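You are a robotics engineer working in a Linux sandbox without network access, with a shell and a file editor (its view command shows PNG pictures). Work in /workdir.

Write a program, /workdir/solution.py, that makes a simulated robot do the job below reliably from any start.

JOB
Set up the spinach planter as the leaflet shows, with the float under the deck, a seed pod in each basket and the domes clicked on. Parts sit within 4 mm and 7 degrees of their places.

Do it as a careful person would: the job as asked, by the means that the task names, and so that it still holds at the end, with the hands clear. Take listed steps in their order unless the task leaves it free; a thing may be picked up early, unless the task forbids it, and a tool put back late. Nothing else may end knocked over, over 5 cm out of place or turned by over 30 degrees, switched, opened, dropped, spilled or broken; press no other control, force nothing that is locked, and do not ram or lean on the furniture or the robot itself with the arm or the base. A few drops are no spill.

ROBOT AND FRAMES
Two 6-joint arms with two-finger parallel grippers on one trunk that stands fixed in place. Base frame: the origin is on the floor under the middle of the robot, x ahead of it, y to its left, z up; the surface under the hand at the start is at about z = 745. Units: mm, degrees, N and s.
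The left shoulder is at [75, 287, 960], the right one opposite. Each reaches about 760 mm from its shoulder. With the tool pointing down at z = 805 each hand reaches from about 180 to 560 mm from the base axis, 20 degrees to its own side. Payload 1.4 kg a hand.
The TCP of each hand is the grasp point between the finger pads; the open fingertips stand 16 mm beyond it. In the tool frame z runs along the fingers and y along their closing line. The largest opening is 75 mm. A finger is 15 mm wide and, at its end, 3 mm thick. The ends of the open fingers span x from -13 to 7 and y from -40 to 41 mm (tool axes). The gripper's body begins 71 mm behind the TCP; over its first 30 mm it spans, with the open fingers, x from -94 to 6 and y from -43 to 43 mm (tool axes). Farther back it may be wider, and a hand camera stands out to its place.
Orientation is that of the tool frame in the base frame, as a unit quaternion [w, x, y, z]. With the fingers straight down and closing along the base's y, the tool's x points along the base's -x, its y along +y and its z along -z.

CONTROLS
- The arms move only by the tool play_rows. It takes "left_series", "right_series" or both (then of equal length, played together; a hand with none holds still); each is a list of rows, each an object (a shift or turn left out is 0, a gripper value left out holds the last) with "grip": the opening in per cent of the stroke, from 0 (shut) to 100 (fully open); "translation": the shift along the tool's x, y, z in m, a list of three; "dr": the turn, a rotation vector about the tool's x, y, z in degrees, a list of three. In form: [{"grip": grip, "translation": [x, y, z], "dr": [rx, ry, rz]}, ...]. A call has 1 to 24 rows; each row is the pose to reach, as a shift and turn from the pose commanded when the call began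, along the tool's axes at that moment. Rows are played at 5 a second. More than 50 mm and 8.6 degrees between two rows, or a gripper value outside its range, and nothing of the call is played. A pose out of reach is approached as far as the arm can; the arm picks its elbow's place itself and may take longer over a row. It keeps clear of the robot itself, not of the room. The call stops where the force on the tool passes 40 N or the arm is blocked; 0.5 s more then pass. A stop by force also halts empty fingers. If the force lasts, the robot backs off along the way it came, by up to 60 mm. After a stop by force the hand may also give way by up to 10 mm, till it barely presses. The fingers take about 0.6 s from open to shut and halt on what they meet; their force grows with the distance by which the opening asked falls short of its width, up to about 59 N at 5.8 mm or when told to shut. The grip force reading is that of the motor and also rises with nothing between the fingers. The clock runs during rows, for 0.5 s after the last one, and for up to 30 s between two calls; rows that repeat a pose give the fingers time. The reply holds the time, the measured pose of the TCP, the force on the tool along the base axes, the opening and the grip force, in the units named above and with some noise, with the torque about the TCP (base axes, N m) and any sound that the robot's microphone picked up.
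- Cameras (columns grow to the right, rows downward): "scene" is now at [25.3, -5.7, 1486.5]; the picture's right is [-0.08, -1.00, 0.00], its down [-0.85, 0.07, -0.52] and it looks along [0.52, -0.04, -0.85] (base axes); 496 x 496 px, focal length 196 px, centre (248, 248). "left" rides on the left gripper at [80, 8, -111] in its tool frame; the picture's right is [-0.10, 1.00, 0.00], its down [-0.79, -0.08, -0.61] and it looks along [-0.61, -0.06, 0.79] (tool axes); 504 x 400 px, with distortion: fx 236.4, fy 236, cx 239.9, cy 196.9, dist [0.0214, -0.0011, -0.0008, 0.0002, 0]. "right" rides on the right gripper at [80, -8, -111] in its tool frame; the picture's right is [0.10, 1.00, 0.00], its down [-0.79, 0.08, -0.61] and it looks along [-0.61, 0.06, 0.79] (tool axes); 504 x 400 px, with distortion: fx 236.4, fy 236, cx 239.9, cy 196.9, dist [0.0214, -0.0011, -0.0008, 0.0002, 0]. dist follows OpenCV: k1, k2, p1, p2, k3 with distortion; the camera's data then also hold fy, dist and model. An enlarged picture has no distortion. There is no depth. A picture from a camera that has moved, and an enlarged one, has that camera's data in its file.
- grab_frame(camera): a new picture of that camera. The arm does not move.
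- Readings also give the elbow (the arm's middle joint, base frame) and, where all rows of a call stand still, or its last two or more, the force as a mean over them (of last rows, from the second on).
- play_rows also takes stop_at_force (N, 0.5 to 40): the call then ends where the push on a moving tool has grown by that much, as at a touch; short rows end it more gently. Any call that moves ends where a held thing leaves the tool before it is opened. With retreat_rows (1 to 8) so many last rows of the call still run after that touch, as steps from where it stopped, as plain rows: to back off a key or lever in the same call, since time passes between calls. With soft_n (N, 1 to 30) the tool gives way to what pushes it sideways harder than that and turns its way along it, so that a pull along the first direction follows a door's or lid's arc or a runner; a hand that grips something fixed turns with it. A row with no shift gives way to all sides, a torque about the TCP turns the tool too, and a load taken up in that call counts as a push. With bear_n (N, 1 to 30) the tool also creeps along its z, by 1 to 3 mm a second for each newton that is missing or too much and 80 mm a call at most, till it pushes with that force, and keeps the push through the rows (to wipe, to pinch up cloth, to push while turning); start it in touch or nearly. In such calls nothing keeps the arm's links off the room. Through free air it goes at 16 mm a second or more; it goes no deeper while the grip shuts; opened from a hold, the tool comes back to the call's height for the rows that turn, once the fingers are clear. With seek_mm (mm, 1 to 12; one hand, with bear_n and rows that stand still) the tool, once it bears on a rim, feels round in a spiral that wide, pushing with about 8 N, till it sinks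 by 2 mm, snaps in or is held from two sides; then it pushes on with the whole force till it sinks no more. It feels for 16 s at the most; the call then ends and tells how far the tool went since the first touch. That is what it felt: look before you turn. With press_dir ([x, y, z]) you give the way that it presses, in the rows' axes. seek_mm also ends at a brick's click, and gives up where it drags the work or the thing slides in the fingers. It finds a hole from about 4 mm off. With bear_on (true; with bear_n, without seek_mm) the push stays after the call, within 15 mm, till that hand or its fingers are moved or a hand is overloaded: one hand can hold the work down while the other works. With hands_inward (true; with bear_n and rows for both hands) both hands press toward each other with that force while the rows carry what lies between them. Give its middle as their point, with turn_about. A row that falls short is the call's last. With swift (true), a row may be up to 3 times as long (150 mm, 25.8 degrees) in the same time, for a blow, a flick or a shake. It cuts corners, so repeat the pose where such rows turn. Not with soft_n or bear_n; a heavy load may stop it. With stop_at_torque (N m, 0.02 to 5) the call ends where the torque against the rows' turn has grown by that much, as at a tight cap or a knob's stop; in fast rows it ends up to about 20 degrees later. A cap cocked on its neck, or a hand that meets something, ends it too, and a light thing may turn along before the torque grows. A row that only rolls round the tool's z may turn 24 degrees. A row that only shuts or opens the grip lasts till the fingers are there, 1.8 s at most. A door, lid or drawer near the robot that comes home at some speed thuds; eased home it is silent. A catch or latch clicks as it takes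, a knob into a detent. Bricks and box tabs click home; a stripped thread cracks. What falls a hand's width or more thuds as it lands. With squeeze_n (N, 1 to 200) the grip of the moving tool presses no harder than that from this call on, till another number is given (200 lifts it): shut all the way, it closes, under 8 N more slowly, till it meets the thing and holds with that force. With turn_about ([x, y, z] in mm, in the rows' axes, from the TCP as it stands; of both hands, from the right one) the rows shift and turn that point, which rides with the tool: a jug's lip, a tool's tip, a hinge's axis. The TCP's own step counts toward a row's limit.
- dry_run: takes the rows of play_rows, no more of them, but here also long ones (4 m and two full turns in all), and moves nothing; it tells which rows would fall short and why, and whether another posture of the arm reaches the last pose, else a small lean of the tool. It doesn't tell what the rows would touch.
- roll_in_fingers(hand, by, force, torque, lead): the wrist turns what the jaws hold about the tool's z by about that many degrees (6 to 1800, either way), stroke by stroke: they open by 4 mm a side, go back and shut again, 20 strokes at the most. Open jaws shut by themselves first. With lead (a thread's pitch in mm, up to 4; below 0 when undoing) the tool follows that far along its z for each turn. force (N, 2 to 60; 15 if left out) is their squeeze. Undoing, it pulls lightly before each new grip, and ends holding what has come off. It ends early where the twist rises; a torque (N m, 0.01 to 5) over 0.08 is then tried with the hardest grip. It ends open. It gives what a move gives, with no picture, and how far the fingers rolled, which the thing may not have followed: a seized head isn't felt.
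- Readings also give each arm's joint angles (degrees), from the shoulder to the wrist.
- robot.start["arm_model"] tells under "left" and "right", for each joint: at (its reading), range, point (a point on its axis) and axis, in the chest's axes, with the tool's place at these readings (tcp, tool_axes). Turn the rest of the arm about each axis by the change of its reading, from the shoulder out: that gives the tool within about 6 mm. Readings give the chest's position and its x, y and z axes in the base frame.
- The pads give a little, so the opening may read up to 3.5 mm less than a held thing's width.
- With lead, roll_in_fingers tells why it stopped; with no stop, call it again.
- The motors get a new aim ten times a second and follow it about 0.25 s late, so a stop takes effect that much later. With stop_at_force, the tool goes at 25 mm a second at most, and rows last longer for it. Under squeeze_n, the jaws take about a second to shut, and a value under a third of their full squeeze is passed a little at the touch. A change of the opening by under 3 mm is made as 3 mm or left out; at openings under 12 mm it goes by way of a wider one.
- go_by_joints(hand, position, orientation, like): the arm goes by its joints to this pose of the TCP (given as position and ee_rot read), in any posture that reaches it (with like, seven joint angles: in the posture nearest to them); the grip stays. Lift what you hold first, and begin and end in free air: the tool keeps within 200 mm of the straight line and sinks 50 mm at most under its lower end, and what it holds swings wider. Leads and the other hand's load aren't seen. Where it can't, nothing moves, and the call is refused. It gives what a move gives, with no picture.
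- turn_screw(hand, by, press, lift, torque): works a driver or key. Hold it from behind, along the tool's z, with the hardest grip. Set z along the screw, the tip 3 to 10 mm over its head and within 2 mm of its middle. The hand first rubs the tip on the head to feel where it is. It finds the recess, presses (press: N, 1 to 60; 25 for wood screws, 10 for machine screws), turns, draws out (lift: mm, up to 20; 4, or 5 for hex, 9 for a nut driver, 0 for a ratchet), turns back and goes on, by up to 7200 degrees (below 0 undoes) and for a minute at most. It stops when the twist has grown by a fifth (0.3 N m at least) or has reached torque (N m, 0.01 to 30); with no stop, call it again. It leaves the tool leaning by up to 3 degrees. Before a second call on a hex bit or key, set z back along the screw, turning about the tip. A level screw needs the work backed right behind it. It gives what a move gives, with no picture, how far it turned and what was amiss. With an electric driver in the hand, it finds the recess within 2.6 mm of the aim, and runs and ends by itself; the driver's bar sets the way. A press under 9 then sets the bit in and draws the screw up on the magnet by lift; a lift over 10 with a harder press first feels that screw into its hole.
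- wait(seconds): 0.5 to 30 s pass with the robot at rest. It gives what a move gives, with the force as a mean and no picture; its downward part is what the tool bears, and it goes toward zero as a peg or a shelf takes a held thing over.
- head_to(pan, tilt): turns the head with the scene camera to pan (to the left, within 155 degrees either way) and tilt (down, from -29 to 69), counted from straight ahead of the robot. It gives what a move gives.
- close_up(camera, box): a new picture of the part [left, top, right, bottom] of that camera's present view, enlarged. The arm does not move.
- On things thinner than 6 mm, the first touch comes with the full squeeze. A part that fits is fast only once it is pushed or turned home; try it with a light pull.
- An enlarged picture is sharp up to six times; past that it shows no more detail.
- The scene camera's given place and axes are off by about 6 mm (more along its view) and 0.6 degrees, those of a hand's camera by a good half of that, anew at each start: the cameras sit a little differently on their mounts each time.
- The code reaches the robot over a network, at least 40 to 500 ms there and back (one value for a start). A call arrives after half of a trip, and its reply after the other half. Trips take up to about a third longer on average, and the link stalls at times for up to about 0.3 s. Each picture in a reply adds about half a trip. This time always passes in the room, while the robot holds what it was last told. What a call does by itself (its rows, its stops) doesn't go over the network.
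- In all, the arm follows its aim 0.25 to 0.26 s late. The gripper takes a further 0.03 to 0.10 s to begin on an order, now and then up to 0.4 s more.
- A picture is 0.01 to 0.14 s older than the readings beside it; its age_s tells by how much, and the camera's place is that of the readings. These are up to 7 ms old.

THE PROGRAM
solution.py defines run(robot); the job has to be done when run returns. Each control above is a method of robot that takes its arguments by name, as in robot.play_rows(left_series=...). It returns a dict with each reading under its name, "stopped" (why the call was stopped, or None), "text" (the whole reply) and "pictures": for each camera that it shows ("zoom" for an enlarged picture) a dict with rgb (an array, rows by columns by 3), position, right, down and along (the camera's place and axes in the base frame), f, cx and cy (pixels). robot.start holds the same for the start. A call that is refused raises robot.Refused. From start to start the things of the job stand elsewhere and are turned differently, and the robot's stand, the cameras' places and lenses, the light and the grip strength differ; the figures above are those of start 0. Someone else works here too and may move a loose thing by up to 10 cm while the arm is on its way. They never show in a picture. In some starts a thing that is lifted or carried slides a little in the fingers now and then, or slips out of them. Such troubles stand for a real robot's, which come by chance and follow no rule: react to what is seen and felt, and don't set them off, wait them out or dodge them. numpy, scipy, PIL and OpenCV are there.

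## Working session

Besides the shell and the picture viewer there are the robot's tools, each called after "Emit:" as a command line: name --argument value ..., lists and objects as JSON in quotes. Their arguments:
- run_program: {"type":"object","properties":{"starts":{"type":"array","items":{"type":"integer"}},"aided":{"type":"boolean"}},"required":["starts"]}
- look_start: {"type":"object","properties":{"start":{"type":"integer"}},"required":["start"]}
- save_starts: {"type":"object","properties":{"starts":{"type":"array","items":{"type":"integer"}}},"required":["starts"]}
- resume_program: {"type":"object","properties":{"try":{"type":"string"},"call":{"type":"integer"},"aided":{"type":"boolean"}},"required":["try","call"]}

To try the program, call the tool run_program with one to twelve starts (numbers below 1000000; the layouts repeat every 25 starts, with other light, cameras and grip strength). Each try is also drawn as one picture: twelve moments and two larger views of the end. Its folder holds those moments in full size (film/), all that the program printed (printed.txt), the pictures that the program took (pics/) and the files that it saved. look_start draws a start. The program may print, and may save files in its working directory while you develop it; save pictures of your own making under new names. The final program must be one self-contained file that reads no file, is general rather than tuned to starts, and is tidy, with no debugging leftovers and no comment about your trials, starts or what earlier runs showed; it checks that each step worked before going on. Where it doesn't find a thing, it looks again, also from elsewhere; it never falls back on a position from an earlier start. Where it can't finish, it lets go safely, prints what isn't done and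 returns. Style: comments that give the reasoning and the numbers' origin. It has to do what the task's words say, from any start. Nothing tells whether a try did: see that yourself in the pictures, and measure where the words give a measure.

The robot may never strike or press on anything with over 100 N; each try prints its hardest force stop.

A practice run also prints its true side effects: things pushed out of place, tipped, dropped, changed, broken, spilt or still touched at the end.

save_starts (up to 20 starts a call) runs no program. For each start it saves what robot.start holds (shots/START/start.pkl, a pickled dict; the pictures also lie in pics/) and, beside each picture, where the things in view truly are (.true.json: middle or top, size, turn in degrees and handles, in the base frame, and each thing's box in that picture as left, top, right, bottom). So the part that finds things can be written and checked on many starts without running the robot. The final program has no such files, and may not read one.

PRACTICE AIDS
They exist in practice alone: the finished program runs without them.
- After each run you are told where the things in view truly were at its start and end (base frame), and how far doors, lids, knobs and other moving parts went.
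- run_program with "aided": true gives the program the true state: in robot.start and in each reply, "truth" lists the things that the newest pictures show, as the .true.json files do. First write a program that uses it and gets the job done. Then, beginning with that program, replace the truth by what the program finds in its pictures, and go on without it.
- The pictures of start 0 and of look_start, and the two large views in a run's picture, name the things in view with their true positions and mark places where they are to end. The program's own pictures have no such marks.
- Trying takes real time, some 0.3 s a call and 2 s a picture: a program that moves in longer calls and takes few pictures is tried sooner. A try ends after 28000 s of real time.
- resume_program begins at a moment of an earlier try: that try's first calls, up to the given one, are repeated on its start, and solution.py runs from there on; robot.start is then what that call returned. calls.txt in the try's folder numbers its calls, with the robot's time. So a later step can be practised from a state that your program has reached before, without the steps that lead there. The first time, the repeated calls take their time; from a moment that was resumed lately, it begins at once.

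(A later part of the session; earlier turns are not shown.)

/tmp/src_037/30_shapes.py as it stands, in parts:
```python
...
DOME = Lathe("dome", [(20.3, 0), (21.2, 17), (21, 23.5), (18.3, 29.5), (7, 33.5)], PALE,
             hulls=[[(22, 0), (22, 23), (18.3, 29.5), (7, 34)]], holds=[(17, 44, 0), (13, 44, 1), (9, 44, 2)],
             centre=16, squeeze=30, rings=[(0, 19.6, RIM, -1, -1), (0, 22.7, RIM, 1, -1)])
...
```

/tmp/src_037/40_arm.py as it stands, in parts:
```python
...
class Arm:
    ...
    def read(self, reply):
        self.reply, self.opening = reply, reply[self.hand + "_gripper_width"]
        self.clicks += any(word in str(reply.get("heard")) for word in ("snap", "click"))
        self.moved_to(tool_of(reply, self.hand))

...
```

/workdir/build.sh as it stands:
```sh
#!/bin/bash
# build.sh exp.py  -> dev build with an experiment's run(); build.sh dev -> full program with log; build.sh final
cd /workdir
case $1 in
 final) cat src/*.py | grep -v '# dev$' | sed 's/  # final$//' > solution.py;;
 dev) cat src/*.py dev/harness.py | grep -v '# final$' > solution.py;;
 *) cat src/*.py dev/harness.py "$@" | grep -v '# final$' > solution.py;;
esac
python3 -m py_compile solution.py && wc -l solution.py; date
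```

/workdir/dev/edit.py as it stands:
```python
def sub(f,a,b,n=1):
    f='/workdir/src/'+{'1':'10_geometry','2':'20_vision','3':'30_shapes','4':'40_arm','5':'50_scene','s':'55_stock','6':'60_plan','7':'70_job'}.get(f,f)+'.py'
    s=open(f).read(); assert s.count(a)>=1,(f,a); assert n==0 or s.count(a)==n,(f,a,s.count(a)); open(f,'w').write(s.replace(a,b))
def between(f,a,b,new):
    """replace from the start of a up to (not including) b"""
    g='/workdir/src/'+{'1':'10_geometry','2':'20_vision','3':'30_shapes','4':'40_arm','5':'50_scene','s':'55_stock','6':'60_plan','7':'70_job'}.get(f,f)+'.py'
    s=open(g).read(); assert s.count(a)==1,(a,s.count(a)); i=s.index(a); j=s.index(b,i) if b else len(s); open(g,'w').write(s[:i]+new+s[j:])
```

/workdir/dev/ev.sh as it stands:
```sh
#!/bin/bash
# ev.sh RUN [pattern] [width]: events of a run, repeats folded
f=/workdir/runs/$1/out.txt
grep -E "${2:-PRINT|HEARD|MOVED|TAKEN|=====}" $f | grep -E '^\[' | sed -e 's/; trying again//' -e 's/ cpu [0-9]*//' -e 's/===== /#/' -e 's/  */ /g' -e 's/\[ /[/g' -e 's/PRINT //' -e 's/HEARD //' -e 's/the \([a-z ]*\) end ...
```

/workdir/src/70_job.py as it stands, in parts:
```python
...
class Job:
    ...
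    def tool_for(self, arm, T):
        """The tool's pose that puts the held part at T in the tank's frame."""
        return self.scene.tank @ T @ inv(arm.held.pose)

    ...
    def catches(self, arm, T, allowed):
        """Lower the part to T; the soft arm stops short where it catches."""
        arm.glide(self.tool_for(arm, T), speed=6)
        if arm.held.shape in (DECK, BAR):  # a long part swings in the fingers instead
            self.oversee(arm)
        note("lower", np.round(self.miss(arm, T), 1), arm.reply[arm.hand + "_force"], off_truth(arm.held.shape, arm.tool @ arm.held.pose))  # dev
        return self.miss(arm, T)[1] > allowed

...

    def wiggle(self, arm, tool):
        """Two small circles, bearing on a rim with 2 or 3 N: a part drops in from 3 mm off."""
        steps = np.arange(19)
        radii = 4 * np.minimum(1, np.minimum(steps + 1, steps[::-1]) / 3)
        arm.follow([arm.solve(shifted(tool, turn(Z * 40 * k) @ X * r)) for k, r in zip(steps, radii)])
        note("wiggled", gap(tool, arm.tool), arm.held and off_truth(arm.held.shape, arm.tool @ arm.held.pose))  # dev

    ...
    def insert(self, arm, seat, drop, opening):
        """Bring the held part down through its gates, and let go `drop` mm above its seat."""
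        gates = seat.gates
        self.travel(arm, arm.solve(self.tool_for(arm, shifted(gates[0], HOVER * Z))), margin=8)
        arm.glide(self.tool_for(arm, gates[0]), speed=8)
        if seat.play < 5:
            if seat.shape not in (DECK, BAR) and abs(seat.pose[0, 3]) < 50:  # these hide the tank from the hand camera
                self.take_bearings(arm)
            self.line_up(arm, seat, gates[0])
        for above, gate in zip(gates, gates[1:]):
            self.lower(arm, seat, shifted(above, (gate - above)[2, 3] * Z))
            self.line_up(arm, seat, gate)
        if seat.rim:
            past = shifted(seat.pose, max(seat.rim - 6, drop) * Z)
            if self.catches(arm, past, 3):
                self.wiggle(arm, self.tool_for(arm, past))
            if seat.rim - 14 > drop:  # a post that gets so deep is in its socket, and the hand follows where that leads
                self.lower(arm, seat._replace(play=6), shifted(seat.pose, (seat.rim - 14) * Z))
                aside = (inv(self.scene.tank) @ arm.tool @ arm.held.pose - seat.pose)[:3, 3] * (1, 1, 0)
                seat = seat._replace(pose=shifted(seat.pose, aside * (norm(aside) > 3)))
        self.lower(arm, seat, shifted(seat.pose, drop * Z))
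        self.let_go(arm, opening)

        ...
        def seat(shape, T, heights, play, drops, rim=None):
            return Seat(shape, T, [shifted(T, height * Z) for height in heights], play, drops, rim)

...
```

```bash
cd /workdir; python3 - <<'E'
exec(open('/workdir/dev/edit.py').read())
sub('7','''    def wiggle(self, arm, tool):
        """Two small circles, bearing on a rim with 2 or 3 N: a part drops in from 3 mm off."""
        steps = np.arange(19)
        radii = 4 * np.minimum''','''    def wiggle(self, arm, tool, radius=4):
        """Two small circles, bearing on a rim with 2 or 3 N: a part drops in from about so far off."""
        steps = np.arange(19)
        radii = radius * np.minimum''')
sub('7','''            if self.catches(arm, past, 3):
                self.wiggle(arm, self.tool_for(arm, past))
''','''            if self.catches(arm, past, 3):  # a pinched dome has 1 mm of play, and is seldom over 3 mm off
                self.wiggle(arm, self.tool_for(arm, past), 2.4 if seat.shape is DOME else 4)
''')
E
./build.sh dev; timeout 500 python3 dev/mock.py 2 2>&1 | tail -4
```

```text
2688 solution.py
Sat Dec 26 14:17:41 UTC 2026
layout 2 [ 316. -130.  757.]
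   | dome | meet [ 431.3 -116.8  940. ] [  3.1  14.  136.9 -35.3 -54.3  38.3] [ -31.    49.    83.4    1.6   62.  -108.1] hold [-0.  0. 17.] 40
266 1989 62
```

Emit:
run_program --starts '[69,21,71,74,94,95,96,97,98,99,119,121]' --aided true

```text
start 69: the program ran to its end; ended at 1189 s after 810 calls; force stops 0; side effects: none; picture: runs/041_start69/film.png
truly, at the start (base frame, mm): water float middle [472.0, -284.0, 804.0], turned 167.0 degrees; planter deck middle [466.0, 20.0, 775.0], turned -90.0 degrees; net basket middle [391.0, 357.0, 784.0], turned -7.0 degrees; net basket middle [274.0, 291.0, 772.0], turned 165.0 degrees; spinach seed pod middle [500.0, 438.0, 776.0], turned -88.0 degrees; net basket middle [348.0, 428.0, 772.0], turned -53.0 degrees; spinach seed pod middle [323.0, 362.0, 788.0], turned -56.0 degrees; net basket middle [577.0, 349.0, 784.0], turned 89.0 degrees; spinach seed pod middle [626.0, 270.0, 776.0], turned -28.0 degrees; lamp post middle [566.0, -228.0, 857.0], turned -90.0 degrees; lamp post middle [566.0, -302.0, 857.0], turned -90.0 degrees; grow light bar middle [561.0, 20.0, 776.0], turned -90.0 degrees; grow dome middle [334.0, -243.0, 774.0], turned 122.0 degrees; grow dome middle [491.0, -378.0, 769.0], turned -10.0 degrees; grow dome middle [421.0, -225.0, 774.0], turned -90.0 degrees; grow dome middle [367.0, -326.0, 774.0], turned -36.0 degrees
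truly, at the end (base frame, mm): water float middle [367.0, -96.0, 808.0], turned -163.0 degrees; planter deck middle [366.0, 20.0, 827.0], turned -90.0 degrees; net basket middle [365.0, 15.0, 822.0], turned -45.0 degrees; spinach seed pod middle [366.0, 72.0, 830.0], turned 167.0 degrees; net basket middle [366.0, 71.0, 822.0], turned 151.0 degrees; spinach seed pod middle [365.0, 16.0, 830.0], turned -146.0 degrees; net basket middle [366.0, -42.0, 822.0], turned -72.0 degrees; spinach seed pod middle [366.0, -42.0, 830.0], turned -71.0 degrees; net basket middle [366.0, 128.0, 822.0], turned 93.0 degrees; spinach seed pod middle [366.0, 128.0, 830.0], turned -87.0 degrees; lamp post middle [366.0, -144.0, 877.0], turned -60.0 degrees; lamp post middle [366.0, 184.0, 877.0], turned -31.0 degrees; grow light bar middle [367.0, 20.0, 972.0], turned -90.0 degrees; grow dome middle [365.0, 15.0, 861.0], turned 133.0 degrees; grow dome middle [366.0, 128.0, 861.0], turned 125.0 degrees; grow dome middle [366.0, -42.0, 861.0], turned -60.0 degrees
 to its place; trying again
no way to bring a light bar to its place; trying again
no way to bring a light bar to its place; trying again
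no way to bring a light bar to its place; trying again
no way to bring a light bar to its place; trying again
no way to bring a light bar to its place; trying again
no way to bring a light bar to its place; trying again
no way to bring a light bar to its place; trying again
no way to bring a light bar to its place; trying again
no way to bring a light bar to its place; trying again
no way to bring a light bar to its place; trying again
The planter is set up.

start 21: the program ran to its end; ended at 1042 s after 630 calls; force stops 0; side effects: none; picture: runs/041_start21/film.png
truly, at the start (base frame, mm): water float middle [630.0, -383.0, 792.0], turned 101.0 degrees; planter deck middle [516.0, 20.0, 775.0], turned -90.0 degrees; net basket middle [565.0, 427.0, 762.0], turned -139.0 degrees; spinach seed pod middle [489.0, 438.0, 776.0], turned -44.0 degrees; net basket middle [322.0, 279.0, 772.0], turned -4.0 degrees; spinach seed pod middle [547.0, 248.0, 788.0], turned 75.0 degrees; net basket middle [484.0, 250.0, 784.0], turned -73.0 degrees; spinach seed pod middle [660.0, 298.0, 788.0], turned 25.0 degrees; net basket middle [467.0, 341.0, 784.0], turned -39.0 degrees; spinach seed pod middle [558.0, 334.0, 788.0], turned -13.0 degrees; lamp post middle [616.0, -228.0, 857.0], turned -90.0 degrees; lamp post middle [616.0, -302.0, 857.0], turned -90.0 degrees; grow light bar middle [611.0, 20.0, 776.0], turned -90.0 degrees; grow dome middle [392.0, -238.0, 774.0], turned 92.0 degrees; grow dome middle [363.0, -334.0, 774.0], turned 76.0 degrees; grow dome middle [538.0, -329.0, 774.0], turned 74.0 degrees
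truly, at the end (base frame, mm): water float middle [417.0, -95.0, 808.0], turned -154.0 degrees; planter deck middle [416.0, 21.0, 827.0], turned -90.0 degrees; net basket middle [417.0, 128.0, 822.0], turned 118.0 degrees; spinach seed pod middle [416.0, -39.0, 830.0], turned -68.0 degrees; net basket middle [416.0, 17.0, 822.0], turned -5.0 degrees; spinach seed pod middle [418.0, 73.0, 830.0], turned 45.0 degrees; net basket middle [417.0, 72.0, 822.0], turned -57.0 degrees; spinach seed pod middle [417.0, 128.0, 830.0], turned -53.0 degrees; net basket middle [417.0, -40.0, 822.0], turned -52.0 degrees; spinach seed pod middle [417.0, 17.0, 830.0], turned -57.0 degrees; lamp post middle [416.0, -144.0, 877.0], turned -60.0 degrees; lamp post middle [416.0, 184.0, 877.0], turned -45.0 degrees; grow light bar middle [416.0, 21.0, 972.0], turned -90.0 degrees; grow dome middle [417.0, -40.0, 861.0], turned 93.0 degrees; grow dome middle [417.0, 128.0, 861.0], turned 92.0 degrees; grow dome middle [417.0, 72.0, 861.0], turned 90.0 degrees
The planter is set up.

start 71: the program ran to its end; ended at 1275 s after 654 calls; force stops 0; side effects: none; picture: runs/041_start71/film.png
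truly, at the start (base frame, mm): water float middle [630.0, -383.0, 792.0], turned 101.0 degrees; planter deck middle [516.0, 20.0, 775.0], turned -90.0 degrees; net basket middle [565.0, 427.0, 762.0], turned -139.0 degrees; spinach seed pod middle [489.0, 438.0, 776.0], turned -44.0 degrees; net basket middle [322.0, 279.0, 772.0], turned -4.0 degrees; spinach seed pod middle [547.0, 248.0, 788.0], turned 75.0 degrees; net basket middle [484.0, 250.0, 784.0], turned -73.0 degrees; spinach seed pod middle [660.0, 298.0, 788.0], turned 25.0 degrees; net basket middle [467.0, 341.0, 784.0], turned -39.0 degrees; spinach seed pod middle [558.0, 334.0, 788.0], turned -13.0 degrees; lamp post middle [616.0, -302.0, 857.0], turned -90.0 degrees; grow light bar middle [611.0, 20.0, 776.0], turned -90.0 degrees; grow dome middle [392.0, -238.0, 774.0], turned 92.0 degrees; grow dome middle [363.0, -334.0, 774.0], turned 76.0 degrees; grow dome middle [538.0, -329.0, 774.0], turned 74.0 degrees; grow dome middle [463.0, -256.0, 774.0], turned -134.0 degrees
truly, at the end (base frame, mm): water float middle [416.0, -96.0, 808.0], turned -153.0 degrees; planter deck middle [417.0, 21.0, 827.0], turned -90.0 degrees; net basket middle [417.0, 128.0, 822.0], turned 121.0 degrees; spinach seed pod middle [417.0, -41.0, 830.0], turned -89.0 degrees; net basket middle [417.0, 16.0, 822.0], turned -4.0 degrees; spinach seed pod middle [418.0, 73.0, 830.0], turned 58.0 degrees; net basket middle [417.0, 73.0, 822.0], turned -43.0 degrees; spinach seed pod middle [417.0, 129.0, 830.0], turned -49.0 degrees; net basket middle [417.0, -40.0, 822.0], turned -38.0 degrees; spinach seed pod middle [417.0, 17.0, 830.0], turned -57.0 degrees; lamp post middle [416.0, -144.0, 877.0], turned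 -60.0 degrees; lamp post middle [416.0, 184.0, 877.0], turned -59.0 degrees; grow light bar middle [415.0, 20.0, 972.0], turned -90.0 degrees; grow dome middle [417.0, -40.0, 861.0], turned 91.0 degrees; grow dome middle [417.0, 73.0, 861.0], turned 94.0 degrees; grow dome middle [417.0, 128.0, 861.0], turned 105.0 degrees
the dome sits askew in the fingers; trying again
The planter is set up.

start 74: the program ran to its end; ended at 1399 s after 773 calls; force stops 0; side effects: none; picture: runs/041_start74/film.png
truly, at the start (base frame, mm): water float middle [531.0, -495.0, 792.0], turned 167.0 degrees; planter deck middle [516.0, -80.0, 775.0], turned -90.0 degrees; net basket middle [359.0, 148.0, 784.0], turned -173.0 degrees; spinach seed pod middle [571.0, 168.0, 788.0], turned 50.0 degrees; net basket middle [364.0, 251.0, 784.0], turned 126.0 degrees; spinach seed pod middle [577.0, 243.0, 788.0], turned -163.0 degrees; net basket middle [467.0, 165.0, 784.0], turned -56.0 degrees; spinach seed pod middle [640.0, 185.0, 788.0], turned 50.0 degrees; net basket middle [640.0, 257.0, 784.0], turned -121.0 degrees; spinach seed pod middle [492.0, 327.0, 776.0], turned 34.0 degrees; lamp post middle [616.0, -328.0, 857.0], turned -90.0 degrees; grow light bar middle [619.0, -118.0, 776.0], turned -98.0 degrees; grow dome middle [447.0, -348.0, 774.0], turned 72.0 degrees; grow dome middle [394.0, -482.0, 768.0], turned 51.0 degrees; grow dome middle [580.0, -532.0, 762.0], turned 90.0 degrees; grow dome middle [489.0, -433.0, 774.0], turned 176.0 degrees
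truly, at the end (base frame, mm): water float middle [416.0, -195.0, 808.0], turned -117.0 degrees; planter deck middle [416.0, -79.0, 827.0], turned -90.0 degrees; net basket middle [416.0, -141.0, 822.0], turned -170.0 degrees; spinach seed pod middle [417.0, -27.0, 830.0], turned 21.0 degrees; net basket middle [415.0, -84.0, 822.0], turned 77.0 degrees; spinach seed pod middle [415.0, -84.0, 830.0], turned 107.0 degrees; net basket middle [416.0, -27.0, 822.0], turned 142.0 degrees; spinach seed pod middle [415.0, 27.0, 830.0], turned -43.0 degrees; net basket middle [416.0, 28.0, 822.0], turned 149.0 degrees; spinach seed pod middle [415.0, -142.0, 830.0], turned 17.0 degrees; lamp post middle [416.0, -244.0, 877.0], turned -60.0 degrees; lamp post middle [416.0, 84.0, 877.0], turned -15.0 degrees; grow light bar middle [417.0, -80.0, 972.0], turned -90.0 degrees; grow dome middle [415.0, -84.0, 861.0], turned 100.0 degrees; grow dome middle [416.0, 28.0, 861.0], turned -140.0 degrees; grow dome middle [416.0, -141.0, 861.0], turned -58.0 degrees
the basket sits askew in the fingers; trying again
the basket sits askew in the fingers; trying again
the dome is not seen where the fingers should have it; trying again
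The planter is set up.

start 94: the program ran to its end; ended at 1136 s after 662 calls; force stops 0; side effects: none; picture: runs/041_start94/film.png
truly, at the start (base frame, mm): water float middle [472.0, -284.0, 804.0], turned 167.0 degrees; planter deck middle [466.0, 20.0, 775.0], turned -90.0 degrees; net basket middle [391.0, 357.0, 784.0], turned -7.0 degrees; spinach seed pod middle [505.0, 366.0, 788.0], turned -107.0 degrees; net basket middle [274.0, 291.0, 772.0], turned 165.0 degrees; spinach seed pod middle [500.0, 438.0, 776.0], turned -88.0 degrees; net basket middle [348.0, 428.0, 772.0], turned -53.0 degrees; spinach seed pod middle [323.0, 362.0, 788.0], turned -56.0 degrees; spinach seed pod middle [626.0, 270.0, 776.0], turned -28.0 degrees; lamp post middle [566.0, -228.0, 857.0], turned -90.0 degrees; lamp post middle [566.0, -302.0, 857.0], turned -90.0 degrees; grow light bar middle [561.0, 20.0, 776.0], turned -90.0 degrees; grow dome middle [334.0, -243.0, 774.0], turned 122.0 degrees; grow dome middle [491.0, -378.0, 769.0], turned -10.0 degrees; grow dome middle [421.0, -225.0, 774.0], turned -90.0 degrees; grow dome middle [367.0, -326.0, 774.0], turned -36.0 degrees
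truly, at the end (base frame, mm): water float middle [365.0, -95.0, 808.0], turned -163.0 degrees; planter deck middle [366.0, 20.0, 827.0], turned -90.0 degrees; net basket middle [366.0, 15.0, 822.0], turned -37.0 degrees; spinach seed pod middle [367.0, 71.0, 830.0], turned -167.0 degrees; net basket middle [367.0, 72.0, 822.0], turned 150.0 degrees; spinach seed pod middle [366.0, 14.0, 830.0], turned -136.0 degrees; net basket middle [367.0, -40.0, 822.0], turned -107.0 degrees; spinach seed pod middle [368.0, -39.0, 830.0], turned -102.0 degrees; net basket middle [367.0, 128.0, 822.0], turned 90.0 degrees; spinach seed pod middle [367.0, 127.0, 830.0], turned -27.0 degrees; lamp post middle [366.0, -144.0, 877.0], turned -64.0 degrees; lamp post middle [366.0, 184.0, 877.0], turned -30.0 degrees; grow light bar middle [366.0, 19.0, 972.0], turned -90.0 degrees; grow dome middle [367.0, -40.0, 861.0], turned 148.0 degrees; grow dome middle [367.0, 128.0, 861.0], turned 112.0 degrees; grow dome middle [366.0, 15.0, 861.0], turned -73.0 degrees
left arm: the part slipped out of the fingers; trying again
the basket is no longer under the hand; trying again
The planter is set up.

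start 95: the program ran to its end; ended at 1265 s after 692 calls; force stops 0; side effects: none; picture: runs/041_start95/film.png
truly, at the start (base frame, mm): water float middle [580.0, -350.0, 804.0], turned -88.0 degrees; planter deck middle [466.0, 20.0, 775.0], turned -90.0 degrees; net basket middle [310.0, 257.0, 784.0], turned 111.0 degrees; net basket middle [505.0, 275.0, 784.0], turned 100.0 degrees; net basket middle [378.0, 251.0, 784.0], turned 163.0 degrees; net basket middle [419.0, 416.0, 772.0], turned 32.0 degrees; spinach seed pod middle [482.0, 411.0, 776.0], turned 114.0 degrees; lamp post middle [566.0, -228.0, 857.0], turned -90.0 degrees; lamp post middle [566.0, -302.0, 857.0], turned -90.0 degrees; grow light bar middle [561.0, 20.0, 776.0], turned -90.0 degrees; grow dome middle [511.0, -350.0, 774.0], turned -127.0 degrees; grow dome middle [398.0, -302.0, 774.0], turned -100.0 degrees; grow dome middle [339.0, -379.0, 768.0], turned -17.0 degrees; grow dome middle [429.0, -223.0, 774.0], turned -95.0 degrees; planter tank middle [366.0, 20.0, 792.0], turned -90.0 degrees; oak board middle [456.0, 20.0, 771.0], turned -90.0 degrees
truly, at the end (base frame, mm): water float middle [366.0, -96.0, 808.0], turned 2.0 degrees; planter deck middle [367.0, 21.0, 827.0], turned -90.0 degrees; net basket middle [368.0, 129.0, 822.0], turned 105.0 degrees; spinach seed pod middle [367.0, 15.0, 830.0], turned -81.0 degrees; net basket middle [367.0, 16.0, 822.0], turned 73.0 degrees; spinach seed pod middle [366.0, 73.0, 830.0], turned -1.0 degrees; net basket middle [366.0, 72.0, 822.0], turned 144.0 degrees; spinach seed pod middle [368.0, 129.0, 830.0], turned 17.0 degrees; net basket middle [366.0, -39.0, 822.0], turned -32.0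 degrees; spinach seed pod middle [367.0, -39.0, 830.0], turned 93.0 degrees; lamp post middle [366.0, -144.0, 877.0], turned -59.0 degrees; lamp post middle [366.0, 185.0, 877.0], turned -32.0 degrees; grow light bar middle [367.0, 20.0, 972.0], turned -90.0 degrees; grow dome middle [367.0, 16.0, 861.0], turned -80.0 degrees; grow dome middle [368.0, 129.0, 861.0], turned -84.0 degrees; grow dome middle [366.0, 72.0, 861.0], turned -18.0 degrees
the dome sits askew in the fingers; trying again
the post ended 13 mm above and 6 mm beside its place; trying again
The planter is set up.

start 96: the program ran to its end; ended at 1136 s after 635 calls; force stops 0; side effects: none; picture: runs/041_start96/film.png
truly, at the start (base frame, mm): water float middle [630.0, -383.0, 792.0], turned 101.0 degrees; planter deck middle [516.0, 20.0, 775.0], turned -90.0 degrees; net basket middle [565.0, 427.0, 762.0], turned -139.0 degrees; spinach seed pod middle [489.0, 438.0, 776.0], turned -44.0 degrees; net basket middle [322.0, 279.0, 772.0], turned -4.0 degrees; spinach seed pod middle [547.0, 248.0, 788.0], turned 75.0 degrees; net basket middle [484.0, 250.0, 784.0], turned -73.0 degrees; spinach seed pod middle [660.0, 298.0, 788.0], turned 25.0 degrees; net basket middle [467.0, 341.0, 784.0], turned -39.0 degrees; spinach seed pod middle [558.0, 334.0, 788.0], turned -13.0 degrees; lamp post middle [616.0, -302.0, 857.0], turned -90.0 degrees; grow light bar middle [611.0, 20.0, 776.0], turned -90.0 degrees; grow dome middle [392.0, -238.0, 774.0], turned 92.0 degrees; grow dome middle [363.0, -334.0, 774.0], turned 76.0 degrees; grow dome middle [538.0, -329.0, 774.0], turned 74.0 degrees; grow dome middle [463.0, -256.0, 774.0], turned -134.0 degrees
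truly, at the end (base frame, mm): water float middle [416.0, -94.0, 808.0], turned -155.0 degrees; planter deck middle [417.0, 21.0, 827.0], turned -90.0 degrees; net basket middle [417.0, 129.0, 822.0], turned 118.0 degrees; spinach seed pod middle [418.0, -40.0, 830.0], turned -74.0 degrees; net basket middle [416.0, 17.0, 822.0], turned -4.0 degrees; spinach seed pod middle [417.0, 73.0, 830.0], turned 59.0 degrees; net basket middle [416.0, 73.0, 822.0], turned 26.0 degrees; spinach seed pod middle [417.0, 128.0, 830.0], turned -50.0 degrees; net basket middle [418.0, -40.0, 822.0], turned -39.0 degrees; spinach seed pod middle [417.0, 16.0, 830.0], turned -57.0 degrees; lamp post middle [416.0, -144.0, 877.0], turned -60.0 degrees; lamp post middle [416.0, 184.0, 877.0], turned -44.0 degrees; grow light bar middle [416.0, 21.0, 972.0], turned -90.0 degrees; grow dome middle [416.0, 17.0, 861.0], turned 92.0 degrees; grow dome middle [417.0, 129.0, 861.0], turned 107.0 degrees; grow dome middle [418.0, -40.0, 861.0], turned 104.0 degrees
the basket is not where it was seen; trying again
The planter is set up.

start 97: the program ran to its end; ended at 956 s after 632 calls; force stops 0; side effects: none; picture: runs/041_start97/film.png
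truly, at the start (base frame, mm): water float middle [552.0, -348.0, 804.0], turned -20.0 degrees; planter deck middle [516.0, -30.0, 775.0], turned -90.0 degrees; spinach seed pod middle [409.0, 229.0, 788.0], turned -166.0 degrees; net basket middle [529.0, 386.0, 772.0], turned -40.0 degrees; net basket middle [354.0, 216.0, 784.0], turned -99.0 degrees; net basket middle [384.0, 306.0, 784.0], turned 34.0 degrees; spinach seed pod middle [499.0, 224.0, 788.0], turned -42.0 degrees; lamp post middle [616.0, -278.0, 857.0], turned -90.0 degrees; lamp post middle [616.0, -352.0, 857.0], turned -90.0 degrees; grow light bar middle [611.0, -30.0, 776.0], turned -90.0 degrees; grow dome middle [463.0, -424.0, 769.0], turned -100.0 degrees; grow dome middle [372.0, -327.0, 774.0], turned 17.0 degrees; grow dome middle [451.0, -297.0, 774.0], turned -88.0 degrees; grow dome middle [553.0, -428.0, 769.0], turned -31.0 degrees; planter tank middle [416.0, -30.0, 792.0], turned -90.0 degrees; oak board middle [506.0, -30.0, 771.0], turned -90.0 degrees
truly, at the end (base frame, mm): water float middle [416.0, -146.0, 808.0], turned 26.0 degrees; planter deck middle [415.0, -29.0, 827.0], turned -90.0 degrees; net basket middle [416.0, 78.0, 822.0], turned -180.0 degrees; spinach seed pod middle [417.0, -34.0, 830.0], turned -164.0 degrees; net basket middle [416.0, -34.0, 822.0], turned -114.0 degrees; spinach seed pod middle [416.0, 78.0, 830.0], turned -177.0 degrees; net basket middle [415.0, 22.0, 822.0], turned -69.0 degrees; spinach seed pod middle [417.0, -91.0, 830.0], turned -177.0 degrees; net basket middle [416.0, -91.0, 822.0], turned -55.0 degrees; spinach seed pod middle [415.0, 22.0, 830.0], turned 17.0 degrees; lamp post middle [416.0, -194.0, 877.0], turned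 -90.0 degrees; lamp post middle [416.0, 134.0, 877.0], turned -59.0 degrees; grow light bar middle [415.0, -30.0, 972.0], turned -90.0 degrees; grow dome middle [416.0, -34.0, 861.0], turned 96.0 degrees; grow dome middle [416.0, 78.0, 861.0], turned -12.0 degrees; grow dome middle [415.0, 22.0, 861.0], turned -87.0 degrees
The planter is set up.

start 98: the program ran to its end; ended at 932 s after 635 calls; force stops 0; side effects: none; picture: runs/041_start98/film.png
truly, at the start (base frame, mm): water float middle [430.0, -275.0, 804.0], turned -133.0 degrees; planter deck middle [416.0, -30.0, 775.0], turned -90.0 degrees; net basket middle [308.0, 364.0, 772.0], turned -122.0 degrees; spinach seed pod middle [364.0, 289.0, 788.0], turned 152.0 degrees; net basket middle [391.0, 365.0, 772.0], turned -94.0 degrees; spinach seed pod middle [589.0, 239.0, 776.0], turned 91.0 degrees; net basket middle [287.0, 289.0, 784.0], turned 8.0 degrees; spinach seed pod middle [427.0, 204.0, 788.0], turned -124.0 degrees; net basket middle [560.0, 333.0, 784.0], turned 12.0 degrees; spinach seed pod middle [474.0, 387.0, 757.0], turned 176.0 degrees; lamp post middle [516.0, -278.0, 857.0], turned -90.0 degrees; lamp post middle [516.0, -352.0, 857.0], turned -90.0 degrees; grow light bar middle [511.0, -30.0, 776.0], turned -90.0 degrees; grow dome middle [385.0, -439.0, 762.0], turned -83.0 degrees; grow dome middle [264.0, -430.0, 768.0], turned -33.0 degrees; grow dome middle [479.0, -431.0, 768.0], turned -116.0 degrees
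truly, at the end (base frame, mm): water float middle [315.0, -145.0, 808.0], turned -88.0 degrees; planter deck middle [316.0, -29.0, 827.0], turned -90.0 degrees; net basket middle [315.0, -91.0, 822.0], turned -135.0 degrees; spinach seed pod middle [315.0, -90.0, 830.0], turned 137.0 degrees; net basket middle [315.0, -35.0, 822.0], turned -120.0 degrees; spinach seed pod middle [317.0, 21.0, 830.0], turned 28.0 degrees; net basket middle [316.0, 21.0, 822.0], turned -16.0 degrees; spinach seed pod middle [314.0, -35.0, 830.0], turned -79.0 degrees; net basket middle [315.0, 78.0, 822.0], turned 20.0 degrees; spinach seed pod middle [314.0, 78.0, 830.0], turned -19.0 degrees; lamp post middle [316.0, -194.0, 877.0], turned -59.0 degrees; lamp post middle [316.0, 134.0, 877.0], turned -30.0 degrees; grow light bar middle [316.0, -29.0, 972.0], turned -90.0 degrees; grow dome middle [316.0, 21.0, 861.0], turned -52.0 degrees; grow dome middle [315.0, -91.0, 861.0], turned 36.0 degrees; grow dome middle [315.0, 78.0, 861.0], turned -47.0 degrees
The planter is set up.

start 99: the program ran to its end; ended at 1445 s after 726 calls; force stops 0; side effects: none; picture: runs/041_start99/film.png
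truly, at the start (base frame, mm): water float middle [531.0, -495.0, 792.0], turned 167.0 degrees; planter deck middle [516.0, -80.0, 775.0], turned -90.0 degrees; net basket middle [359.0, 148.0, 784.0], turned -173.0 degrees; spinach seed pod middle [571.0, 168.0, 788.0], turned 50.0 degrees; net basket middle [364.0, 251.0, 784.0], turned 126.0 degrees; spinach seed pod middle [577.0, 243.0, 788.0], turned -163.0 degrees; net basket middle [467.0, 165.0, 784.0], turned -56.0 degrees; spinach seed pod middle [640.0, 185.0, 788.0], turned 50.0 degrees; net basket middle [640.0, 257.0, 784.0], turned -121.0 degrees; spinach seed pod middle [492.0, 327.0, 776.0], turned 34.0 degrees; lamp post middle [616.0, -328.0, 857.0], turned -90.0 degrees; lamp post middle [616.0, -402.0, 857.0], turned -90.0 degrees; grow light bar middle [619.0, -118.0, 776.0], turned -98.0 degrees; grow dome middle [447.0, -348.0, 774.0], turned 72.0 degrees; grow dome middle [394.0, -482.0, 768.0], turned 51.0 degrees; grow dome middle [580.0, -532.0, 762.0], turned 90.0 degrees
truly, at the end (base frame, mm): water float middle [415.0, -195.0, 808.0], turned -119.0 degrees; planter deck middle [416.0, -81.0, 827.0], turned -90.0 degrees; net basket middle [417.0, -143.0, 822.0], turned 167.0 degrees; spinach seed pod middle [417.0, -86.0, 830.0], turned -41.0 degrees; net basket middle [417.0, -86.0, 822.0], turned 108.0 degrees; spinach seed pod middle [417.0, -31.0, 830.0], turned 167.0 degrees; net basket middle [417.0, -30.0, 822.0], turned -72.0 degrees; spinach seed pod middle [416.0, 27.0, 830.0], turned -36.0 degrees; net basket middle [416.0, 27.0, 822.0], turned 149.0 degrees; spinach seed pod middle [417.0, -143.0, 830.0], turned 16.0 degrees; lamp post middle [416.0, -244.0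, 877.0], turned -61.0 degrees; lamp post middle [417.0, 84.0, 877.0], turned -14.0 degrees; grow light bar middle [416.0, -80.0, 972.0], turned -90.0 degrees; grow dome middle [417.0, -86.0, 861.0], turned 75.0 degrees; grow dome middle [416.0, 27.0, 861.0], turned -158.0 degrees; grow dome middle [417.0, -143.0, 861.0], turned -15.0 degrees
the dome is not where it was seen; trying again
the dome is not seen where the fingers should have it; trying again
The planter is set up.

start 119: the program ran to its end; ended at 1003 s after 628 calls; force stops 0; side effects: none; picture: runs/041_start119/film.png
truly, at the start (base frame, mm): water float middle [472.0, -284.0, 804.0], turned 167.0 degrees; planter deck middle [466.0, 20.0, 775.0], turned -90.0 degrees; net basket middle [391.0, 357.0, 784.0], turned -7.0 degrees; spinach seed pod middle [505.0, 366.0, 788.0], turned -107.0 degrees; net basket middle [274.0, 291.0, 772.0], turned 165.0 degrees; spinach seed pod middle [500.0, 438.0, 776.0], turned -88.0 degrees; net basket middle [348.0, 428.0, 772.0], turned -53.0 degrees; spinach seed pod middle [323.0, 362.0, 788.0], turned -56.0 degrees; net basket middle [577.0, 349.0, 784.0], turned 89.0 degrees; spinach seed pod middle [626.0, 270.0, 776.0], turned -27.0 degrees; lamp post middle [566.0, -228.0, 857.0], turned -90.0 degrees; lamp post middle [566.0, -302.0, 857.0], turned -90.0 degrees; grow light bar middle [561.0, 20.0, 776.0], turned -90.0 degrees; grow dome middle [334.0, -243.0, 774.0], turned 122.0 degrees; grow dome middle [491.0, -378.0, 769.0], turned -10.0 degrees; grow dome middle [421.0, -225.0, 774.0], turned -90.0 degrees
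truly, at the end (base frame, mm): water float middle [366.0, -95.0, 808.0], turned -179.0 degrees; planter deck middle [366.0, 21.0, 827.0], turned -90.0 degrees; net basket middle [367.0, 17.0, 822.0], turned -42.0 degrees; spinach seed pod middle [367.0, 72.0, 830.0], turned -154.0 degrees; net basket middle [367.0, 72.0, 822.0], turned 147.0 degrees; spinach seed pod middle [367.0, 17.0, 830.0], turned -130.0 degrees; net basket middle [367.0, -39.0, 822.0], turned -70.0 degrees; spinach seed pod middle [368.0, -39.0, 830.0], turned -69.0 degrees; net basket middle [367.0, 127.0, 822.0], turned 90.0 degrees; spinach seed pod middle [367.0, 127.0, 830.0], turned -58.0 degrees; lamp post middle [366.0, -144.0, 877.0], turned -59.0 degrees; lamp post middle [366.0, 184.0, 877.0], turned -43.0 degrees; grow light bar middle [365.0, 20.0, 972.0], turned -90.0 degrees; grow dome middle [367.0, -39.0, 861.0], turned 123.0 degrees; grow dome middle [367.0, 127.0, 861.0], turned 124.0 degrees; grow dome middle [367.0, 17.0, 861.0], turned 48.0 degrees
The planter is set up.

start 121: the program ran to its end; ended at 242 s after 116 calls; force stops 0; side effects: none; picture: runs/041_start121/film.png
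truly, at the start (base frame, mm): water float middle [630.0, -383.0, 792.0], turned 101.0 degrees; planter deck middle [516.0, 20.0, 775.0], turned -90.0 degrees; net basket middle [565.0, 427.0, 762.0], turned -139.0 degrees; spinach seed pod middle [489.0, 438.0, 776.0], turned -44.0 degrees; net basket middle [322.0, 279.0, 772.0], turned -4.0 degrees; spinach seed pod middle [547.0, 248.0, 788.0], turned 75.0 degrees; net basket middle [484.0, 250.0, 784.0], turned -73.0 degrees; spinach seed pod middle [660.0, 298.0, 788.0], turned 25.0 degrees; net basket middle [467.0, 341.0, 784.0], turned -39.0 degrees; spinach seed pod middle [558.0, 334.0, 788.0], turned -13.0 degrees; lamp post middle [616.0, -302.0, 857.0], turned -90.0 degrees; grow light bar middle [611.0, 20.0, 776.0], turned -90.0 degrees; grow dome middle [392.0, -238.0, 774.0], turned 92.0 degrees; grow dome middle [363.0, -334.0, 774.0], turned 76.0 degrees; grow dome middle [538.0, -329.0, 774.0], turned 74.0 degrees; grow dome middle [463.0, -256.0, 774.0], turned -134.0 degrees
truly, at the end (base frame, mm): water float middle [630.0, -383.0, 792.0], turned 101.0 degrees; planter deck middle [516.0, 20.0, 775.0], turned -90.0 degrees; net basket middle [565.0, 427.0, 762.0], turned -139.0 degrees; spinach seed pod middle [489.0, 438.0, 776.0], turned -44.0 degrees; net basket middle [322.0, 279.0, 772.0], turned -4.0 degrees; spinach seed pod middle [547.0, 248.0, 788.0], turned 75.0 degrees; net basket middle [484.0, 250.0, 784.0], turned -73.0 degrees; spinach seed pod middle [660.0, 298.0, 788.0], turned 25.0 degrees; net basket middle [467.0, 341.0, 784.0], turned -39.0 degrees; spinach seed pod middle [558.0, 334.0, 788.0], turned -13.0 degrees; lamp post middle [616.0, -228.0, 857.0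], turned -90.0 degrees; lamp post middle [616.0, -302.0, 857.0], turned -90.0 degrees; grow light bar middle [611.0, 20.0, 776.0], turned -90.0 degrees; grow dome middle [392.0, -238.0, 774.0], turned 92.0 degrees; grow dome middle [363.0, -334.0, 774.0], turned 76.0 degrees; grow dome middle [538.0, -329.0, 774.0], turned 74.0 degrees
Giving up: the right hand's camera does not show the tank.
Not done: float, deck, basket, pod, dome, basket, pod, dome, basket, pod, dome, basket, pod, dome, post, post, light bar
```

```bash
cd /workdir; cp -r src /tmp/src_041; grep -E "calib|^\[[0-9]+\] \[|trace 70" runs/041_start121/out.txt | sed -e 's/  */ /g' | cut -c1-210 | tail -40; echo; dev/ev.sh 041_start69 "" 110
```

```text
[32] [ -0.2 0.5 0.1 -2.7 -1.8 1. -18.4 -2.7 2.7 -0.1 -0.7 -0.1 2.2 4.1 -3.8 0.2 -0.5 -0.1 0. 0. 0.3 0.5] [([-0., -0., 0., 0., 0., -0.]), ([-0.1, 0.1, -0. , -0. , 0. , -0. ])]
[34] calib right 203 0.77 0.26 [ 8.6 43.8 -12.9 -2.3 2.2 -2.9]
[37] calib right 261 0.59 0.05 [ 6.5 15.1 8.2 -0. -0.5 -0.2]
[39] calib right 244 0.54 0.05 [12.6 8. 4.1 -0.5 -0.3 -0.6]
[41] calib right 253 0.64 0.04 [12.5 10.2 7.8 -0.2 -0.6 -0.3]
[43] calib right 231 0.64 0.18 [11.2 11.3 8.6 -0.1 -0.5 -0.2]
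[45] calib right 227 0.56 0.08 [13.2 8.9 5.6 -0.5 -0.4 -0.6]
[47] calib right 225 0.54 0.11 [ 6.8 14.8 6.2 -0.2 -0.8 0. ]
[49] calib right 263 0.63 0.13 [13.8 7.3 5.6 -0.6 -0.9 -0.4]
[51] calib right 265 0.57 0.05 [12.8 4.3 -1.4 -0.6 -0. -0.5]
[53] calib right 227 0.52 0.03 [12.6 5.3 -0.4 -0.5 -0.2 -0.4]
[55] calib right 248 0.69 0.08 [ 22. -31.4 -4.7 -1.9 -1.5 -1.6]
[57] trace 70.0 0.98 0.96 298 [ 0. 0. -0. 0. 0. 0.]
[60] [ -0.7 0.2 -0.1 -1.9 -1.7 -3.5 -17.8 -44.7 3.9 0.1 -0.8 -0.4 -3.4 -3.2 -2.1 -0.1 0. 0. 0. 0. 0.3 0.5] [([0., 0., 0., 0., 0., 0.]), ([ 0., 0., -0., -0., 0., 0.])]
[62] calib right 199 0.77 0.25 [ 8.4 43.6 -12.6 -2.1 2.3 -2.9]
[65] calib right 258 0.58 0.06 [ 7.4 15. 7.7 -0.4 -0.6 -0.4]
[67] calib right 241 0.53 0.05 [12.5 8.3 3.1 -0.8 -0.2 -0.7]
[69] calib right 252 0.64 0.03 [12.9 9.9 7.4 -0.4 -0.7 -0.5]
[71] calib right 239 0.66 0.2 [11.6 11.3 8.2 -0.3 -0.6 -0.4]
[73] calib right 225 0.56 0.06 [13.4 9.2 4.7 -0.7 -0.4 -0.8]
[75] calib right 229 0.55 0.13 [ 7.5 14.2 6. -0.4 -0.9 -0.1]
[77] calib right 250 0.62 0.16 [13.9 7.5 5.5 -0.6 -1. -0.5]
[79] calib right 270 0.58 0.05 [12.8 3.9 -2.5 -0.7 0. -0.6]
[81] calib right 224 0.51 0.05 [12.2 6.4 -0.9 -0.8 -0.1 -0.5]
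[83] calib right 247 0.69 0.02 [ 22.1 -32.6 -4.7 -2.1 -1.5 -1.8]
[85] trace 70.0 0.98 0.96 298 [-0. -0. -0. 0. 0. -0.]
[88] [ -0.7 0.1 -0.1 -1.8 -1.4 -3.4 -18. -43.1 4.1 0.1 -0.8 -0.4 -3.3 -3.1 -2.2 -0.1 0. 0. 0. 0. 0.3 0.5] [([-0., -0., 0., 0., 0., -0.]), ([ 0., 0., -0., -0., 0., 0.])]
[90] calib right 199 0.76 0.24 [ 7.9 43.9 -12.2 -2.1 2.3 -2.8]
[93] calib right 259 0.58 0.05 [ 8. 14.7 7.8 -0.4 -0.6 -0.4]
[95] calib right 249 0.55 0.03 [12.7 8. 2.7 -0.8 -0.3 -0.7]
[97] calib right 249 0.64 0.04 [12.8 9.5 7.6 -0.3 -0.7 -0.4]
[99] calib right 247 0.68 0.27 [12.6 11.4 9. -0.2 -0.7 -0.3]
[101] calib right 225 0.55 0.04 [14. 9. 4.3 -0.7 -0.4 -0.8]
[103] calib right 228 0.55 0.16 [ 8.2 13.9 6. -0.3 -0.9 -0.1]
[105] calib right 252 0.62 0.16 [14.5 7.1 5.5 -0.6 -1. -0.4]
[107] calib right 272 0.59 0.06 [12.8 4.3 -2.7 -0.8 0. -0.5]
[109] calib right 233 0.53 0.04 [12.4 6.1 -1.1 -0.8 -0.2 -0.5]
[111] calib right 243 0.68 0.07 [ 22.4 -31.5 -5.2 -2.1 -1.6 -1.8]
[113] trace 70.0 0.99 0.97 299 [-0. 0. -0. 0. 0. 0.]
[116] [ -0.7 0.2 -0.1 -1.9 -1.4 -3.5 -17.9 -43.4 3.9 0.1 -0.8 -0.4 -3.3 -3.1 -2.1 -0.1 0. 0. 0. 0. 0.3 0.5] [([-0., 0., 0., 0., 0., 0.]), ([ 0., -0., -0., -0., 0., -0.])]

[52] #0 float | [66] slid [0.1 2.7 2.2] t1 | [234] #5 basket | [249] slid [-0.8 1.4 1.2] t1 | [369] #10 dome | [410] snap | [414] #11 dome | [531] snap | [535] #12 dome | [575] snap | [579] #13 dome | [618] snap | [688] #16 light bar | [725] no way to bring a light bar to its place | [810] The planter is set up. | 
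```

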